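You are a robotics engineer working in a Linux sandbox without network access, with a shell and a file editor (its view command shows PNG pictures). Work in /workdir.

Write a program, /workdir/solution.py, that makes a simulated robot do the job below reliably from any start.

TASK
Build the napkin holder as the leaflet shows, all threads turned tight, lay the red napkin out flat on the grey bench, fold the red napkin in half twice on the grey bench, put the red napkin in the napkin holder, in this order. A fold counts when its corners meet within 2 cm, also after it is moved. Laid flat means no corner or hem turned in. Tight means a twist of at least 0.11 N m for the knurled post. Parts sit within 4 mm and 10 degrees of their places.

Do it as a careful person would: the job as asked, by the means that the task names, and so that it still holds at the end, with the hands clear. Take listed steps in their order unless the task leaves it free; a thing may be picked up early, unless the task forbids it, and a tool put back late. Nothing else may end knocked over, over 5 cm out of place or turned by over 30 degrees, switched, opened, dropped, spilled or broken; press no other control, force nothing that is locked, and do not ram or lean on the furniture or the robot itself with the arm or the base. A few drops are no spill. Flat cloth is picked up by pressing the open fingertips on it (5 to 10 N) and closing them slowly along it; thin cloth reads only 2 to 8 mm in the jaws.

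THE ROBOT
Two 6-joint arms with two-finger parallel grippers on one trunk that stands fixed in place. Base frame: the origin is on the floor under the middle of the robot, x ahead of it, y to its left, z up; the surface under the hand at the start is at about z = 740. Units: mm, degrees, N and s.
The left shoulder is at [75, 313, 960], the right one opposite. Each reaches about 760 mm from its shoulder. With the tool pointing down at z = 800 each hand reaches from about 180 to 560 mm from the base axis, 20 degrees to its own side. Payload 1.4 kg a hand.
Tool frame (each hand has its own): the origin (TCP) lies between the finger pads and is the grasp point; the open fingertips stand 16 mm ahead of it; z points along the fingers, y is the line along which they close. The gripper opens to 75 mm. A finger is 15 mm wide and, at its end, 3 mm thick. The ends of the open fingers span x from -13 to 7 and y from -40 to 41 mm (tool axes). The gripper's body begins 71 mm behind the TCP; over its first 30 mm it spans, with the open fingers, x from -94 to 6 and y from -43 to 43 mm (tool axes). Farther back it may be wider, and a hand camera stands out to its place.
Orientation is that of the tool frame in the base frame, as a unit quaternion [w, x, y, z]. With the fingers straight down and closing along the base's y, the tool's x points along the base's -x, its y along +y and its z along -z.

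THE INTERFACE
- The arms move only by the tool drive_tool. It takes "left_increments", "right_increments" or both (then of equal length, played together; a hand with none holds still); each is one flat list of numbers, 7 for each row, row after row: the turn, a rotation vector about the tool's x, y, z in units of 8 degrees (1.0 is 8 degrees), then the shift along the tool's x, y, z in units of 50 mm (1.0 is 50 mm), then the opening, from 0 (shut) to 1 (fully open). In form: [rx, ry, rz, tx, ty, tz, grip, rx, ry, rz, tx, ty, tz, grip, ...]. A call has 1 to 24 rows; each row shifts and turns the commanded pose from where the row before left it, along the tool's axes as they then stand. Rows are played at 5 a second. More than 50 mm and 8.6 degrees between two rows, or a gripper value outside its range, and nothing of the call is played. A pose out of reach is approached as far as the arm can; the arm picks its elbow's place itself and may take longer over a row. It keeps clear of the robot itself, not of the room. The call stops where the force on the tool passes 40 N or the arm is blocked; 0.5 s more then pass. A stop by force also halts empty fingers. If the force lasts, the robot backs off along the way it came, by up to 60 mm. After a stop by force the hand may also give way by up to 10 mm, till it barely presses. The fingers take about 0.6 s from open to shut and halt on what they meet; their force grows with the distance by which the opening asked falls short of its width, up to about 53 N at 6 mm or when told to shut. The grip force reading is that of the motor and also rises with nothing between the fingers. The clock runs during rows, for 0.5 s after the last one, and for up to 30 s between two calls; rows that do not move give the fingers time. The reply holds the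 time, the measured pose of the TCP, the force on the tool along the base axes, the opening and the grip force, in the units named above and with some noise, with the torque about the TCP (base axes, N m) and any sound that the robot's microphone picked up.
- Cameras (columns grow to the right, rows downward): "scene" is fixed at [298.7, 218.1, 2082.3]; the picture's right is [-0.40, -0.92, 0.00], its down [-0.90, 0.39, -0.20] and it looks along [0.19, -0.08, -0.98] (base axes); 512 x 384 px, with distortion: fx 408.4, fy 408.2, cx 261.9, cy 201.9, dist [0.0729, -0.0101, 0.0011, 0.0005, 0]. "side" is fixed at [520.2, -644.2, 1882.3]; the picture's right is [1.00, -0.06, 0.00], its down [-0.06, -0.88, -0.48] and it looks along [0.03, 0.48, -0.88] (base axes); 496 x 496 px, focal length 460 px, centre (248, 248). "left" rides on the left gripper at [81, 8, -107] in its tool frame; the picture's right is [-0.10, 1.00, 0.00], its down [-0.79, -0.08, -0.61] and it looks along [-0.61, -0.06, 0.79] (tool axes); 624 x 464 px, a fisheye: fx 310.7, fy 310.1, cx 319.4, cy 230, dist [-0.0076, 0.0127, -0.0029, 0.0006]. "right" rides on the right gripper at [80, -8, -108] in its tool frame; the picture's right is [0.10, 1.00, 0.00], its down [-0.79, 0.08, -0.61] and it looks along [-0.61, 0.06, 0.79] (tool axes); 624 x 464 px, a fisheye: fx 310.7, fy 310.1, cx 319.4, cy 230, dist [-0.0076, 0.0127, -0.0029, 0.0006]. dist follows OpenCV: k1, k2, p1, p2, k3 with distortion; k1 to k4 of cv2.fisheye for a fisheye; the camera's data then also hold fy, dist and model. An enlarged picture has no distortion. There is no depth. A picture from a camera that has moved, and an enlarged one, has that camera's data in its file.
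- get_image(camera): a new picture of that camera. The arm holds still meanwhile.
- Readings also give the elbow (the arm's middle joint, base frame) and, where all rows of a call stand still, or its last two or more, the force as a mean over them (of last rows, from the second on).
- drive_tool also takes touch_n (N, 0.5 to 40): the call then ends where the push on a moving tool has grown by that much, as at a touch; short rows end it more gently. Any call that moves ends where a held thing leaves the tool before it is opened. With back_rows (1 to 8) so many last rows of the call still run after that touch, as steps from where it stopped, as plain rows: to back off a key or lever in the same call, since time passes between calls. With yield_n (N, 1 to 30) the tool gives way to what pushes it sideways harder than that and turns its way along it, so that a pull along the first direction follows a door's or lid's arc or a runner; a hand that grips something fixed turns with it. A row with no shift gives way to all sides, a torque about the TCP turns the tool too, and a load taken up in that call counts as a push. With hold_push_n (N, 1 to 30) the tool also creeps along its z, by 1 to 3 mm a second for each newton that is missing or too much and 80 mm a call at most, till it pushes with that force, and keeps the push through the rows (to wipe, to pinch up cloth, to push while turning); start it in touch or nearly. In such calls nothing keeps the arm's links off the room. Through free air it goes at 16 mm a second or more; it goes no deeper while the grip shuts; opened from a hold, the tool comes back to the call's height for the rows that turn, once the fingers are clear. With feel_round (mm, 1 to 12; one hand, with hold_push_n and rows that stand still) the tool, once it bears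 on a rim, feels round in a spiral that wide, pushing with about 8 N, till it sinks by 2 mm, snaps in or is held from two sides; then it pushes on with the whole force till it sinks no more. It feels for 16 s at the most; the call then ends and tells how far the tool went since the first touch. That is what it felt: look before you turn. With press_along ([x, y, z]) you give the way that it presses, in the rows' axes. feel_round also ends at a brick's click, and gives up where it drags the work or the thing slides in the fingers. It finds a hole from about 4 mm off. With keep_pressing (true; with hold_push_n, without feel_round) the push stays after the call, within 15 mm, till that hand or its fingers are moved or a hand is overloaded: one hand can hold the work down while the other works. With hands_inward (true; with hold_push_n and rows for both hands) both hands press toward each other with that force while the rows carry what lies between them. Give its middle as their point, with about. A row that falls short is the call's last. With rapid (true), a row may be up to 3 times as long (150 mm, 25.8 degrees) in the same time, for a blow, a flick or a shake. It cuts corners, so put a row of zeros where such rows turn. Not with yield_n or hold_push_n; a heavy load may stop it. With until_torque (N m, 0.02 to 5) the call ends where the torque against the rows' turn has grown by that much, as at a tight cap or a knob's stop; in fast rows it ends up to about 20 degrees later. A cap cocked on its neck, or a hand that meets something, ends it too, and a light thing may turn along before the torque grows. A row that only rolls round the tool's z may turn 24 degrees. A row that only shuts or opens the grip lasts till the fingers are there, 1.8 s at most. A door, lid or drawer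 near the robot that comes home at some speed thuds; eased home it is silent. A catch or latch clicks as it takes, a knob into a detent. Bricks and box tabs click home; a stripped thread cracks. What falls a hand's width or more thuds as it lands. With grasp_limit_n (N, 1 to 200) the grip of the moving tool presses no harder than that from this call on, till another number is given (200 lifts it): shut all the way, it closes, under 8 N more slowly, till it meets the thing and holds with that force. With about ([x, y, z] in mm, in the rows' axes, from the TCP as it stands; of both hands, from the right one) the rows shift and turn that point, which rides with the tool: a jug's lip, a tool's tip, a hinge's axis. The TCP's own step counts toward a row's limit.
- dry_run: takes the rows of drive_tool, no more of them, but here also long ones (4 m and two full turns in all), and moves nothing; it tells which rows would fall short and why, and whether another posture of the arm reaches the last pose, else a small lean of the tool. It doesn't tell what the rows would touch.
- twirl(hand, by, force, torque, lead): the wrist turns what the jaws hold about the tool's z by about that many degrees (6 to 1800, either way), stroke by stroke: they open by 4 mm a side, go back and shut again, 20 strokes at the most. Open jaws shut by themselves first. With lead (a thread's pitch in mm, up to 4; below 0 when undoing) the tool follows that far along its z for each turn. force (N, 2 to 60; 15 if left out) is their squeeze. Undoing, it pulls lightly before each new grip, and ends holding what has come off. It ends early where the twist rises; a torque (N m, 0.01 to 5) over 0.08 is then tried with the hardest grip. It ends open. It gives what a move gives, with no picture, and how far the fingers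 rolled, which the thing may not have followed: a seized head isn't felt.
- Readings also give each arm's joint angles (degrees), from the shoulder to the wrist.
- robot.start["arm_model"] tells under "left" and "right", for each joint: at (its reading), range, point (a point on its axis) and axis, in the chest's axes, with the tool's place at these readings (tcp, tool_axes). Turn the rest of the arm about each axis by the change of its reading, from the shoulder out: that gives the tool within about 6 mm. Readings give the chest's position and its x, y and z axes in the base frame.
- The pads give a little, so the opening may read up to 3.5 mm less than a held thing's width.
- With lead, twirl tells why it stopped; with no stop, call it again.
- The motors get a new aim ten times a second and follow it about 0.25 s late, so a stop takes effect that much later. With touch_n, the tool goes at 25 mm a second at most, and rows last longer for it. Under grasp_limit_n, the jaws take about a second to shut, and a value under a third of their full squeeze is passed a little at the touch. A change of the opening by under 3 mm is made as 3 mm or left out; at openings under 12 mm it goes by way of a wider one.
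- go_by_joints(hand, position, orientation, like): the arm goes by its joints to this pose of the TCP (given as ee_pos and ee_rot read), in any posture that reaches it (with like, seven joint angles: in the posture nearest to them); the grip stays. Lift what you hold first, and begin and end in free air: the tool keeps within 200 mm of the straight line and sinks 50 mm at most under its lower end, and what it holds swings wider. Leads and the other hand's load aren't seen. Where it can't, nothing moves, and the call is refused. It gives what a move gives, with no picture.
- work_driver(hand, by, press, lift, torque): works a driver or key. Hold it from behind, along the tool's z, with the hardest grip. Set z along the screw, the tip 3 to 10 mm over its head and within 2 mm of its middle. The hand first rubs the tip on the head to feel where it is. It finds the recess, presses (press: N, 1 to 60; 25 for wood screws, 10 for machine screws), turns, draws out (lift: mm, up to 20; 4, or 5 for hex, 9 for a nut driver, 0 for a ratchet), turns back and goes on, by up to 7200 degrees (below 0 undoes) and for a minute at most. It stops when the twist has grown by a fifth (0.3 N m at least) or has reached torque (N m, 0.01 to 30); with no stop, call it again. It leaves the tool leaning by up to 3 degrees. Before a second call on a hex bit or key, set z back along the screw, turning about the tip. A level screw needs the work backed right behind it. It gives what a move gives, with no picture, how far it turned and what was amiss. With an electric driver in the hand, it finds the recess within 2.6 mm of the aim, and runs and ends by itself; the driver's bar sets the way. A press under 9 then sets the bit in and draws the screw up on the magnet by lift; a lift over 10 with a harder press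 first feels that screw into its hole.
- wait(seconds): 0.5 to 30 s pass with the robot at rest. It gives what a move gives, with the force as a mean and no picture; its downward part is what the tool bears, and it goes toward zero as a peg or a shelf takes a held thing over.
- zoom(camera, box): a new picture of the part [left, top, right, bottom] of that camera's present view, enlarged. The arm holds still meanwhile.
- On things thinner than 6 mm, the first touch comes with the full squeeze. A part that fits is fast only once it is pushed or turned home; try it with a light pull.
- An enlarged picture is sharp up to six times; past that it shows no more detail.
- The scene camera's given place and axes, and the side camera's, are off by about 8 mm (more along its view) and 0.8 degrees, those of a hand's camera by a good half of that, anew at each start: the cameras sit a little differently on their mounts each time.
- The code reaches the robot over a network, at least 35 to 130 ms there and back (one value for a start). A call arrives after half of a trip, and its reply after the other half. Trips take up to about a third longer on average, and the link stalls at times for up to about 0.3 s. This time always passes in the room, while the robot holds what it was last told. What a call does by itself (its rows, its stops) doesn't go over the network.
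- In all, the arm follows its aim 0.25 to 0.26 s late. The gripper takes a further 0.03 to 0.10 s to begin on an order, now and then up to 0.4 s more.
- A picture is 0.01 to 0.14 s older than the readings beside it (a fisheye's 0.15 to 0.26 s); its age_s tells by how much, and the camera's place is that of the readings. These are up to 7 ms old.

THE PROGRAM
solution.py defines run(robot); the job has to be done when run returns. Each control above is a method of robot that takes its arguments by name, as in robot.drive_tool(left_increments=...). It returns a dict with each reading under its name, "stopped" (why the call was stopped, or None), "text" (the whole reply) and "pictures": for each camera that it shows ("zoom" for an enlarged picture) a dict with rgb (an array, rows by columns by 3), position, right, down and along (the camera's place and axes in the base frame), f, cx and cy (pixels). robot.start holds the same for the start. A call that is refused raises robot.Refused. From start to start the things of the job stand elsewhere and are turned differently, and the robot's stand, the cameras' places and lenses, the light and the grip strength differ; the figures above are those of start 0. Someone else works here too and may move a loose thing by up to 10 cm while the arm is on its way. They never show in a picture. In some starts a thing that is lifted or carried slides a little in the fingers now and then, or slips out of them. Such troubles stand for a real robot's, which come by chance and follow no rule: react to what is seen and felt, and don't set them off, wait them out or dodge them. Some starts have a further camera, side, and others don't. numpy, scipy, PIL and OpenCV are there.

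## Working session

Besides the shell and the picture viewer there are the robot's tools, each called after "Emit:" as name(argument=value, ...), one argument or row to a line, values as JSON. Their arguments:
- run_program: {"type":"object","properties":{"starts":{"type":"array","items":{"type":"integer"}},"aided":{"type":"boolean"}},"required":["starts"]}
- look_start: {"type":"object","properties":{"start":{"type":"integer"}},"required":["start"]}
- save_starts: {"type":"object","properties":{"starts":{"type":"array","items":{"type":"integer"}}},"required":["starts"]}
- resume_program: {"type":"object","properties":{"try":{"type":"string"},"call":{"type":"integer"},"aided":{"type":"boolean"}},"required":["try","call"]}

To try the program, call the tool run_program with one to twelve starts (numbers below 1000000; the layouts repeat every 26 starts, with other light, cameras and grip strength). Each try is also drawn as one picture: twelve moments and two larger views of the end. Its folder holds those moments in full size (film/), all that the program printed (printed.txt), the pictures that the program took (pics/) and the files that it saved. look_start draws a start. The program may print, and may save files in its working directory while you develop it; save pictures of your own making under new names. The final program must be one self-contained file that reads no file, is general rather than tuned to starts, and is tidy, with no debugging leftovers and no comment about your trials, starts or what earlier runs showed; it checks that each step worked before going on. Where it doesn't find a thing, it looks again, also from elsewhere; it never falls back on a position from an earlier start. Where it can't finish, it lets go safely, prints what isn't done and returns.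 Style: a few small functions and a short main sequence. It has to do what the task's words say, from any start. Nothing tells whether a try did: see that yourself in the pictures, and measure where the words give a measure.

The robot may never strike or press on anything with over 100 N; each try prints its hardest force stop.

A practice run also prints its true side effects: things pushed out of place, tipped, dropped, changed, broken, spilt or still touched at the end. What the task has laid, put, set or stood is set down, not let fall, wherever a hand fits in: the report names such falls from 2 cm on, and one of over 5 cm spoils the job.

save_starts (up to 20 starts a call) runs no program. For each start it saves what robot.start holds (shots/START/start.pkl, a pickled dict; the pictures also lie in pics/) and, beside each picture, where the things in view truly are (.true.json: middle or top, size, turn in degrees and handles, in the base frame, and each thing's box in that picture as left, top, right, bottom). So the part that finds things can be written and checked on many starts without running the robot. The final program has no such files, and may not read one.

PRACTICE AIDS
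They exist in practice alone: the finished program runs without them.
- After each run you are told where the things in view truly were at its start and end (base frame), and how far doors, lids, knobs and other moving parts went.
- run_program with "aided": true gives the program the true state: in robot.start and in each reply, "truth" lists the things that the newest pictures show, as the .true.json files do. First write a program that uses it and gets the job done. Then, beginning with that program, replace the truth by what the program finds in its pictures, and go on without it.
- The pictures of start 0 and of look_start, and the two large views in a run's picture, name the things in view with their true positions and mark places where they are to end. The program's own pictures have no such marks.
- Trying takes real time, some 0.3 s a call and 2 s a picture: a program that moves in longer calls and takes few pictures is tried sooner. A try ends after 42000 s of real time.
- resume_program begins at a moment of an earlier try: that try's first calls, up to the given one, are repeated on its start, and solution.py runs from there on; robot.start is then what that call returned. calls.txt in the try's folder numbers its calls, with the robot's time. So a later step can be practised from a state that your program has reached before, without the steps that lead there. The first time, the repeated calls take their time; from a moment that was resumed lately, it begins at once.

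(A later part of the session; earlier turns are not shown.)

View /workdir/a.png

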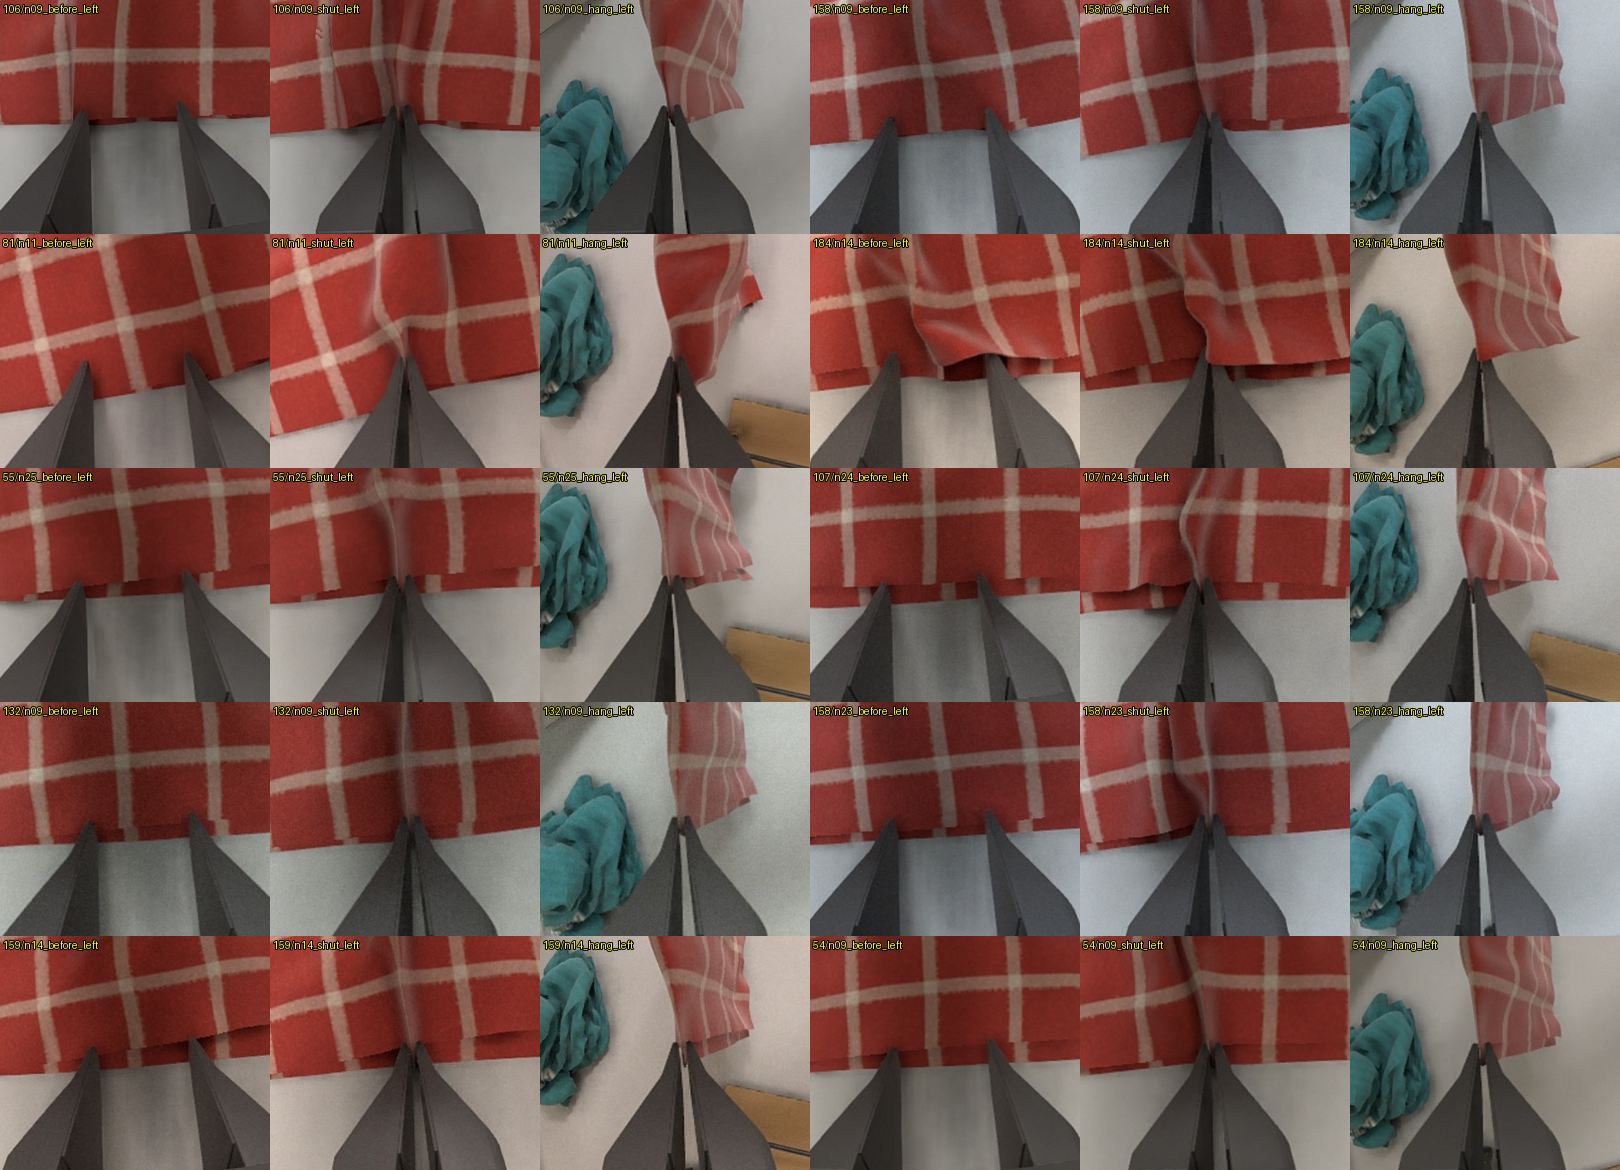

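```bash
cd /workdir && ls && wc -l src/*.py tests/*.py
```

```text
a.png
b.png
build.py
cache
ck.txt
dev
dog.sh
hot.sh
old
pics
py
runs
shots
solution.py
src
src_bak_0830
src_bak_1130
src_bak_1340
src_bak_2000
src_bak_2015
src_bak_lap
st.sh
start0
tests
   241 src/a_geometry.py
   161 src/a_vision.py
    65 src/a_zshapes.py
   207 src/b_robot.py
   207 src/c_plan.py
   205 src/d_survey.py
   331 src/e_parts.py
   668 src/f_assemble.py
   167 src/g_cloth.py
   382 src/h_handling.py
   382 src/i_napkin.py
    35 tests/air1.py
     6 tests/asm1.py
    10 tests/asm2.py
    42 tests/batch1.py
    53 tests/batch2.py
    29 tests/c1.py
    30 tests/calib.py
    22 tests/close.py
    34 tests/cloth0.py
    26 tests/cloth1.py
    10 tests/cloth2.py
    52 tests/cloth3.py
    62 tests/cloth_common.py
    62 tests/common.py
   131 tests/common_old.py
    19 tests/d1.py
    27 tests/d2.py
    73 tests/d3.py
    17 tests/dry1.py
    27 tests/dry2.py
    18 tests/dry3.py
    25 tests/edgelab.py
    17 tests/fakefeed.py
     9 tests/find1.py
    45 tests/flat1.py
    13 tests/flat2.py
    13 tests/flat3.py
    19 tests/flat4.py
    20 tests/fling1.py
    31 tests/fold1.py
    23 tests/fold2.py
    14 tests/fold3.py
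    23 tests/fold4.py
    46 tests/fold5.py
    25 tests/full0.py
    20 tests/hang.py
    69 tests/hooks.py
    33 tests/l1.py
    25 tests/lab0.py
    27 tests/lab1.py
    10 tests/lab2.py
    11 tests/look3.py
    25 tests/meet1.py
    16 tests/meetlab.py
     9 tests/ob1.py
     6 tests/ob2.py
    26 tests/ob3.py
    19 tests/ob4.py
    38 tests/outback.py
    31 tests/pinch1.py
    10 tests/pinch2.py
    45 tests/pinchlab.py
    21 tests/pl.py
    17 tests/shake1.py
    10 tests/side1.py
    16 tests/spread1.py
     8 tests/stow1.py
    17 tests/stow2.py
    10 tests/survey.py
    55 tests/t1.py
    31 tests/t10.py
    21 tests/t11.py
     4 tests/t12.py
     5 tests/t13.py
    58 tests/t2.py
    56 tests/t3.py
    69 tests/t4.py
    55 tests/t5.py
    86 tests/t6.py
    10 tests/t7.py
    54 tests/t7c.py
     6 tests/t8.py
    64 tests/t8c.py
    24 tests/t9.py
    21 tests/twolab.py
     6 tests/twolab1.py
    34 tests/twolab2.py
    13 tests/w1.py
    42 tests/wipe.py
  5357 total
```

```bash
cd /workdir && cat src/i_napkin.py
```

```text
# ---------------------------------------------------------------- spreading and folding the napkin

MEETING = 20.0  # corners that are nearer to each other meet
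LAB = dict(opening=44, inset=10)


def tip_pinches(cloth, tip, inward, neat):
    """The ways to pinch at a tip of the outline, for a ridge that has the cloth on its inward side."""
    pinches = []
    if tip.true > 0.4:
        hem, side = sorted(tip.ways, key=lambda way: way @ inward)
        skew = wrap(heading(side) - heading(inward))
        pinches += [Pinch(tip.place + SIDE_INSET * hem + HEM_INSET * side, turn(Z, by)[:2, :2] @ side, abs(by) / 2, skew) for by in (0, 12, -12)]
    spots = tip.place + box(range(-50, 51, 3), range(-50, 51, 3), (0,))[:, :2]
    for by in () if neat else (0, 30, -30, 60, -60, 90):
        closing = turn(Z, by)[:2, :2] @ inward
        depth = np.minimum(*(cloth.read(cloth.depth, spots + s * PINCH_OPENING / 2 * closing) for s in (1, -1)))
        misses = norm(spots - tip.place) + 50 * np.maximum(0, 10 - depth)
        pinches.append(Pinch(spots[misses.argmin()], closing, abs(by) / 8 + misses.min() / 4, exact=False))
    return sorted(pinches, key=lambda pinch: pinch.cost)


def hem_points(cloth, corner):
    """Places on the hems that run straight from a true corner, as far as the cloth lies flat there; given as tips."""
    for way, inward in (corner.ways, corner.ways[::-1]):
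        place = corner.place + 50 * way
        for gone in range(75, 351, 25):
            last, place = place, cloth.edge(place + 25 * way, -inward)
            if norm(place - last) > 26.5 or cloth.squareness(norm(cloth.plan.points[..., :2] - last - 25 * inward) < 45, way) < 0.4:
                break
            way = unit(way + unit(place - last))
            inward = square_to(way) * np.sign(square_to(way) @ inward)
            if gone >= 125:
                yield Tip(place, np.array([-way, inward]), 90, 0.41, 0.2)


def holds(room, cloth):
    """Pairs of tips by which to lift the napkin, with their promise of being neighbouring corners: likely ones, with the cloth to one side of them,
    on the near side, which hung lowest, and wide apart, though not by the whole length of a napkin that lies like a rope."""
    on_hems = [(tip, point) for tip in cloth.tips if tip.true > 0.4 for point in hem_points(cloth, tip)]
    for a, b in [*itertools.combinations(cloth.tips, 2), *on_hems]:
        span, across = norm(b.place - a.place), square_to(unit(b.place - a.place))
        if 120 < span < NAPKIN + 25:
            bulk, beyond = (cloth.centre - a.place) @ across, max(cloth.read(cloth.depth, np.linspace(a.place, b.place, 20)))
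            far, width = max(a.place[0], b.place[0]) - cloth.outline[:, 0].min(), span - 1.5 * max(0, span - 100 - 600 * cloth.share)
            yield 150 * (a.likely + b.likely) + 0.7 * (width - beyond) + 0.4 * abs(bulk) - far / 4 + 10 * room.whims(()), a, b, across * np.sign(bulk)


def away(room):
    """Where a rough pull ends."""
    return free_place(room, (280, NAPKIN + 50), heading(room.bench[:, 0]) + 180, (400, 30)) @ shift(-140)


def plan_unfolding(room, cloth):
    """Lift a folded napkin by the far corners of its top layer, with pinches too shallow for the layers below."""
    outward, aside = cloth.side(X[:2])[0], cloth.side(Y[:2])[0]
    pinches = [[Pinch(cloth.corner(outward + way) - 36 * outward - 20 * way, -outward, opening=36, press=10)] for way in (aside, -aside)]
    drape = Drape(room, pinches, -outward, away(room), ROUGH_PULL, NAPKIN + 5).plan()
    return drape if drape.grips else None


def plan_spread(room, cloth, lays):
    """The most promising lift. Held by two true corners, the napkin is pulled toward the robot and should come to lie flat; if it nearly does
    after so many `lays`, that is done again. Else it is pulled away, which leaves the corners that hung lowest near at hand."""
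    yaw, depth = heading(room.bench[:, 0]), NAPKIN - HEM_INSET - PINCH_OPENING / 2
    toward = free_place(room, (NAPKIN, NAPKIN), yaw, (410, 20)) @ shift(NAPKIN / 2 - depth)
    far, best = away(room), (-np.inf, None)
    for promise, a, b, inward in sorted(holds(room, cloth), key=lambda hold: -hold[0])[:40]:
        fit = lays < 2 and cloth.share > 0.8 and norm(b.place - a.place) > NAPKIN - 20 if lays else min(a.true, b.true) > 0.42
        for neat in (True, False)[not (fit and inward[0] > 0):]:
            if promise + 100 * neat - 15 > best[0]:
                pinches = [tip_pinches(cloth, tip, inward, neat and tip.true > 0.4) for tip in (a, b)]
                way = (inward, toward, HEM_PULL) if neat else (-inward * np.sign(inward[0]), far, ROUGH_PULL)
                drape = Drape(room, pinches, *way, NAPKIN + 5).plan()
                print("   hold", a.place.round(), b.place.round(), round(a.true, 2), round(b.true, 2), round(promise), round(heading(inward)), neat, drape.cost)
                best = max(best, (promise + 100 * neat - drape.cost, drape), key=lambda choice: choice[0])
    for tip in sorted(cloth.tips, key=lambda tip: tip.angle - 100 * tip.true + 10 * room.whims(())):
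        for hand in room.rig.hands if best[1] is None else ():
            drape = Drape(room, [tip_pinches(cloth, tip, unit(cloth.centre - tip.place), False)], -X[:2], far, ROUGH_PULL).plan(hand)
            best = max(best, (-drape.cost, drape), key=lambda choice: choice[0])
    require(best[1], "no part of the napkin is within reach")
    return best[1]


def plan_smoothing(room, cloth, hem_first):
    """Pull two corners of a nearly flat napkin apart: the near ones if their hem is slack, or the ends of a diagonal that falls short."""
    frame = cloth.rectangle()[0]
    corners = np.array([cloth.corner(frame[:2, :2] @ signs) for signs in ((1, 1), (-1, -1), (1, -1), (-1, 1))])
    a, b = corners[corners[:, 0].argsort()[:2]]
    slides = []
    if hem_first and 300 < norm(b - a) and (cloth.bow(a, b) > 9 or norm(b - a) < NAPKIN - 14):
        inward = square_to(unit(b - a)) * np.sign(square_to(b - a)[0])
        spots = np.array([cloth.edge(spot, -inward) + 10 * inward for spot in (a + 22 * unit(b - a), b - 22 * unit(b - a))])
        slides.append(Slide(room, spots, widest=NAPKIN - 30))
    for a, b in sorted(corners.reshape(2, 2, 2), key=lambda ends: norm(ends[1] - ends[0])):
        if 440 < norm(b - a) < DIAGONAL - 8:
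            slides.append(Slide(room, np.array([a, b]) + np.outer((22, -22), unit(b - a)), widest=DIAGONAL - 40))
    return next((slide for slide in slides if slide.plan().grips), None)


def is_flat(cloth, leeway=0.0):
    """Whether the napkin lies flat with no corner or hem turned in."""
    corners = np.array([tip.place for tip in cloth.tips if tip.true > 0.2 * 0.5 ** leeway])
    return len(corners) == 4 and cloth.share > 0.95 - leeway / 300 and all(
        norm(b - a) > NAPKIN - 19 - leeway / 2 and cloth.bow(a, b) < 12 + leeway for a, b in zip(corners, np.roll(corners, 1, 0)))


def middle_pinches(cloth, across, insets):
    """Pinches on the napkin's middle line, just inside the edges that lie in a direction and against it."""
    across, middle, half = cloth.side(across)
    along, steps, pinches, stripes = square_to(across) * np.sign(square_to(across)[0]), np.arange(-225, 226), [], []
    for outward, inset in zip((across, -across), insets):
        edge = middle + half * outward
        covered = cloth.read(cloth.mask, strip(edge, along, steps, np.arange(15, 45, 3)[:, None] * -outward)).mean(1)
        place = cloth.edge(edge + along * (covered @ steps) / covered.sum(), outward) - inset * outward
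        pinches.append(place)
        stripes.append(stripe_wave(cloth.read(cloth.red, strip(place, along, steps[150:300], np.arange(8, 24, 2)[:, None] * -outward)), steps[150:300]))
    askew = wave_shift(stripes[0] / stripes[1]) / 2
    return [Pinch(place + by * along, along, even=True, tilt=0.0) for place, by in zip(pinches, (askew, -askew))]


def fold_drape(room, pinches, places, stretch):
    """Lift the napkin by its middle line, so that the halves hang side by side, and pull them out together near one of the places."""
    span = norm(pinches[0].place - pinches[1].place)
    for wanted in places:
        middle = free_place(room, (NAPKIN / 2, span + 55), heading(room.bench[:, 0]), wanted)
        drape = Drape(room, [[pinch] for pinch in pinches], middle[:2, 0], middle @ shift(PINCH_OPENING / 2 - NAPKIN / 4), FOLD_PULL, span + stretch).plan()
        if drape.grips:
            break
    return drape


def plan_first_fold(room, cloth):
    expect(cloth.share > 0.9, "the napkin does not lie flat")
    return fold_drape(room, middle_pinches(cloth, Y[:2], (SIDE_INSET, SIDE_INSET)), ((390, 10), (450, 10)), 8)


class Folds:
    """How the folded napkin lies: `opened` points to the open edge of its first fold, and `inward` away from the crease of its last."""

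    def __init__(self, flat, fold):
        self.flat, self.first, self.opened = flat, fold.start[:2, 0], fold.start[:2, 0]
        self.follow(fold)

    def follow(self, move):
        self.opened, self.inward = move.turned(self.opened), move.turned(move.start[:2, 0])

    def brim(self, cloth, way, aside=0.0):
        """How far lower layers stick out beyond the top layer's hem that lies in a direction."""
        was = turn(Z, heading(way) - heading(self.opened))[:2, :2] @ self.first
        return cloth.margin(way, aside) - FIRST_STRIPE - UNEVEN * np.sign(self.flat.margin(was) - self.flat.margin(-was))

    def check_first(self, cloth):
        print("   strip", cloth.rectangle()[1], np.array([self.brim(cloth, self.opened, aside) for aside in (150, 0, -150)] + [self.brim(cloth, s * square_to(self.opened), -62 * s) for s in (1, -1)]))
        expect(np.abs(cloth.rectangle()[1] - (NAPKIN / 2 + 5, NAPKIN)).max() < 14 and max(self.brim(cloth, self.opened, aside) for aside in (150, -150)) < MEETING - 2,
               "the corners of the first fold do not meet")

    def gap(self, cloth):
        """About how far the corners of the twice folded napkin are apart. Those that are hidden show by the size and shape of the outline."""
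        (inward, middle, length), (opened, _, width) = cloth.side(self.inward), cloth.side(self.opened)
        aside, fill = 62 * square_to(inward) @ opened, cloth.share * NAPKIN ** 2 / (4 * length * width)
        signs = [1.75 * abs(2 * length - 187), 1.5 * (2 * width - 188), 4 * (188 - 2 * width), 445 * (0.985 - fill), 2.1 * self.brim(cloth, inward, aside),
                 2.1 * self.brim(cloth, opened, -aside), 2 * norm(cloth.outline - middle - length * inward - width * opened).min()]
        print("   signs", np.round(signs))
        return max(signs)


def plan_tweak(room, cloth, folds):
    folds.check_first(cloth)
    opened, middle, half = cloth.side(folds.opened)
    places = [cloth.edge(middle - half * opened + aside * square_to(opened), -opened) + 45 * opened for aside in (80, -80)]
    return Tweak(room, [Pinch(place, opened, opening=34, press=9, tilt=0.5, drift=0.8) for place in places]).plan()


def second_drape(room, brim, closed):
    pinches = brim._replace(opening=48, tilt=-0.6, brim=True, leans=(20, 27)), closed._replace(opening=LAB["opening"], tilt=-0.6)
    return fold_drape(room, pinches, ((400, 110), (390, 10), (450, 10)), 0)


def plan_turn(room, cloth, folds):
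    """Turn the once folded napkin on the bench, so that both hands reach the middle of its long edges."""
    folds.check_first(cloth)
    opened, middle, _ = cloth.side(folds.opened)
    start, best = flat_pose(*middle, heading(opened), CLOTH_Z), (np.inf, None)
    x, y = np.clip((65, 85) + 15 * room.whims(2), (20, 55), (70, 130))
    rim = carry(start, box((-NAPKIN / 4, NAPKIN / 4), np.linspace(-NAPKIN / 2, NAPKIN / 2, 9), (0,)))
    for by, aside in itertools.product((-100, -112, 100, 112), (5, 35)):
        end = free_place(room, (NAPKIN / 2, NAPKIN), heading(-room.bench[:, 0]) + by, (400, aside), 45)
        fold = second_drape(room, *(Pinch(carry(end, (x, 0, 0))[:2], end[:2, 1]) for x in (NAPKIN / 4 - 6, 10 - NAPKIN / 4)))
        if fold.cost + 6 < best[0]:
            slide = Slide(room, carry(start, np.outer((1, -1), (np.sign(by) * x, y, 0)))[:, :2], end @ inv(start)).plan()
            brush = max(0, -min(bench_room(room, carry(stop @ inv(slide.start), rim), 80).min() for stop in slide.stops))
            print("   turn", by, at(end), slide.cost, fold.cost, brush)
            best = min(best, (slide.cost / 2 + fold.cost + brush + 2 * room.whims(()), slide), key=lambda choice: choice[0])
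    require(best[1], "the folded napkin cannot be turned")
    return best[1]


def plan_second_fold(room, cloth, folds):
    folds.check_first(cloth)
    return second_drape(room, *middle_pinches(cloth, folds.opened, (np.clip(folds.brim(cloth, folds.opened) - 2, 6.5, 9), LAB["inset"])))


def crease_pinches(cloth, folds):
    """At both ends of the second fold."""
    (inward, middle, length), (opened, _, half), pinches = cloth.side(folds.inward), cloth.side(folds.opened), []
    for outward, inset in ((opened, 9), (-opened, 16)):
        corner = middle - length * inward + half * outward
        crease, edge = cloth.edge(corner - 25 * outward, -inward), cloth.edge(corner + 30 * inward, outward)
        pinches.append(Pinch(crease + ((edge - crease) @ outward - inset) * outward, -inward, opening=30, press=3))
    return pinches


def plan_relay(room, cloth, folds):
    """Lift the folded napkin by its second fold, and pull it out afresh on the bench."""
    pinches = crease_pinches(cloth, folds)
    for wanted in ((400, 60), (450, 10), (420, -100)):
        middle = free_place(room, (NAPKIN / 2, norm(pinches[0].place - pinches[1].place) + 55), heading(room.bench[:, 0]), wanted)
        scoop = Scoop(room, [[pinch] for pinch in pinches], -pinches[0].closing, middle @ shift(12 - NAPKIN / 4), STOW_PULL).plan()
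        if scoop.grips:
            break
    return scoop


def stow_scoop(room, pinches):
    """Lift the folded napkin by its second fold, and pull it out in the holder."""
    best = (np.inf, None)
    for yaw, by, back in itertools.product((0, 90, 180, 270), (0, 8, -8), (72, 62)):
        end = room.holder @ turn(Z, yaw + by) @ shift(-back, 0, HOLDER_TOP + 2)
        if end[0, 0] > 0.6:
            scoop = Scoop(room, [[pinch] for pinch in pinches], -pinches[0].closing, end, STOW_PULL).plan()
            best = min(best, (scoop.cost + abs(by) / 2 - back, scoop), key=lambda choice: choice[0])
    return best[1]


def central(room, holder):
    """From 0 to 3, how well both hands can lay the napkin in the holder at this pose."""
    x, y, yaw = *at(holder)[:2], (heading(holder[:3, 0]) + 62) % 90 - 45
    return np.clip(min(43 - abs(x - 468), y + 255 - 8 * room.mishaps, 2 * (25 - abs(yaw))) // 8 + 10, 0, 12) / 4


def plan_stow(room, cloth, folds):
    """Where the hands do not both reach into the holder, that is first drawn nearer."""
    pinches = crease_pinches(cloth, folds)
    scoop = stow_scoop(room, pinches)
    if not scoop:
        move_holder(room, cloth, central)
        scoop = stow_scoop(room, pinches)
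    require(scoop, "the hands cannot bring the napkin to the holder")
    return scoop


def move_holder(room, cloth, rating):
    """Drag the holder, keeping it clear of the napkin."""
    frame, size = cloth.rectangle()
    room.heap = [Block(frame, (*size / 2, 0), 30)]
    try:
        drag_holder(room, rating)
    finally:
        room.heap = []


# ---------------------------------------------------------------- the job

PATIENCE = 5000.0  # s of the robot's time, after which the napkin is not spread anew


def let_go_and_look(room):
    """After a mishap with the napkin: leave it, and see where the holder and the board stand."""
    let_go(room.rig, dict.fromkeys(room.rig.hands, PINCH_OPENING), 30)
    relocate_boards(room)


def make(room, what, plan, *ways):
    """Look at the napkin, plan a move, make it and return it; after a mishap, begin again with the look."""
    def step():
        cloth = find_napkin(room)
        move = plan(room, cloth, *ways)
        move.play(cloth)
        return move
    return persist(room, what, step, lambda: let_go_and_look(room), 4)


def look(room):
    return persist(room, "find the napkin", lambda: find_napkin(room), lambda: let_go_and_look(room), 3)


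def spread(room, folded):
    """Lift the napkin and pull it out, and smooth what is nearly flat, till it lies flat where it can be folded. Returns how it lies."""
    moves = ""  # so far: r for a rough pull, h for a pull by a hem, s for a smoothing, d for a drag of the holder

    def step():
        nonlocal moves
        cloth = find_napkin(room)
        flat = is_flat(cloth, np.clip(2 * moves.count("h") - 2, 0, 6))
        if flat and plan_first_fold(room, cloth).grips:
            return cloth
        expect(room.rig.reply["time"] < PATIENCE, "it has taken too long")
        if lane(room, room.holder) < LANE - 40 and not in_holder(room, cloth.outline).any() and moves.count("d") < 2:
            moves += "d"
            return move_holder(room, cloth, roomy)
        lays, smoothings = moves.rpartition("r")[2].count("h"), len(moves) - len(moves.rstrip("s"))
        nearly = (lays or cloth.share > 0.9) and not flat and cloth.share > (0.7, 0.7, 0.88, 0.93, 2)[smoothings]
        slide = nearly and plan_smoothing(room, cloth, smoothings in (0, 3))
        move = slide or folded and moves in ("", "d") and cloth.share < 0.55 and plan_unfolding(room, cloth) or plan_spread(room, cloth, lays)
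        moves += "s" if slide else "h" if move.pull is HEM_PULL else "r"
        move.play(cloth)
        room.mishaps //= 2
    return persist(room, "lay the napkin out flat", step, lambda: let_go_and_look(room), 12)


def bare_brim(room, folds):
    """Tweak the once folded napkin till its lower hem sticks out far enough to be pinched alone."""
    for tweaks in itertools.count():
        if folds.brim(look(room), folds.opened) > 5 - tweaks:
            return
        expect(tweaks < 3, "the lower hem stays covered")
        make(room, "bare the lower hem", plan_tweak, folds)


def fold_twice(room, flat):
    """Each move is planned from a look that checks the move before."""
    folds = Folds(flat, make(room, "fold the napkin", plan_first_fold))
    bare_brim(room, folds)
    folds.follow(make(room, "turn the napkin", plan_turn, folds))
    folds.follow(make(room, "fold the napkin again", plan_second_fold, folds))
    return folds


def stow(room, folds):
    """Put the napkin in the holder if its corners meet. If they only nearly do, or have come apart in the holder, it is laid afresh on the bench."""
    scoops = itertools.count()

    def step():
        cloth = find_napkin(room)
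        gap, inside = folds.gap(cloth), in_holder(room, cloth.centre)
        if gap < MEETING and in_holder(room, cloth.outline).all():
            return True
        expect(gap < MEETING + (50 if inside else max(0, 12 - 4 * next(scoops))), "the corners of the second fold do not meet")
        scoop = (plan_stow if gap < MEETING and not inside else plan_relay)(room, cloth, folds)
        scoop.play(cloth)
        folds.follow(scoop)
    persist(room, "put the napkin in the holder", step, lambda: let_go_and_look(room), 4)


def serve_napkin(room):
    """A napkin that has come to lie badly is spread and folded afresh."""
    room.heap, room.rig.heard = [], ""
    for attempt in range(20):
        try:
            return stow(room, fold_twice(room, spread(room, attempt > 0)))
        except Failed as failure:
            expect(room.rig.reply["time"] < PATIENCE, failure)
            print(f"Beginning again with the napkin: {failure}.")
    raise Failed("the napkin does not come to lie folded in the holder")


def clear_hands(room):
    """Set down what the hands still hold, and move them out of the way."""
    for hand in room.rig.hands:
        with contextlib.suppress(Failed):
            if hand.part:
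                put_down(room, hand)
        with contextlib.suppress(Failed):
            park(room, hand)


def run(robot):
    room, left = Room(robot), "building the holder, and laying out, folding and stowing the napkin"
    try:
        persist(room, "survey the bench", lambda: survey(room) or True, lambda: park(room, *room.rig.hands), 2)
        build_holder(room)
        left = "laying out, folding and stowing the napkin"
        serve_napkin(room)
        left = "clicking a rail in again"
        expect(room.rig.heard.count("pop") <= room.rig.heard.count("snap"), "it was heard to come loose")
        print("Done: the folded napkin lies in the finished holder.")
    except (Failed, robot.Refused) as failure:
        print(f"Not done: {left} ({failure}).")
    clear_hands(room)
```

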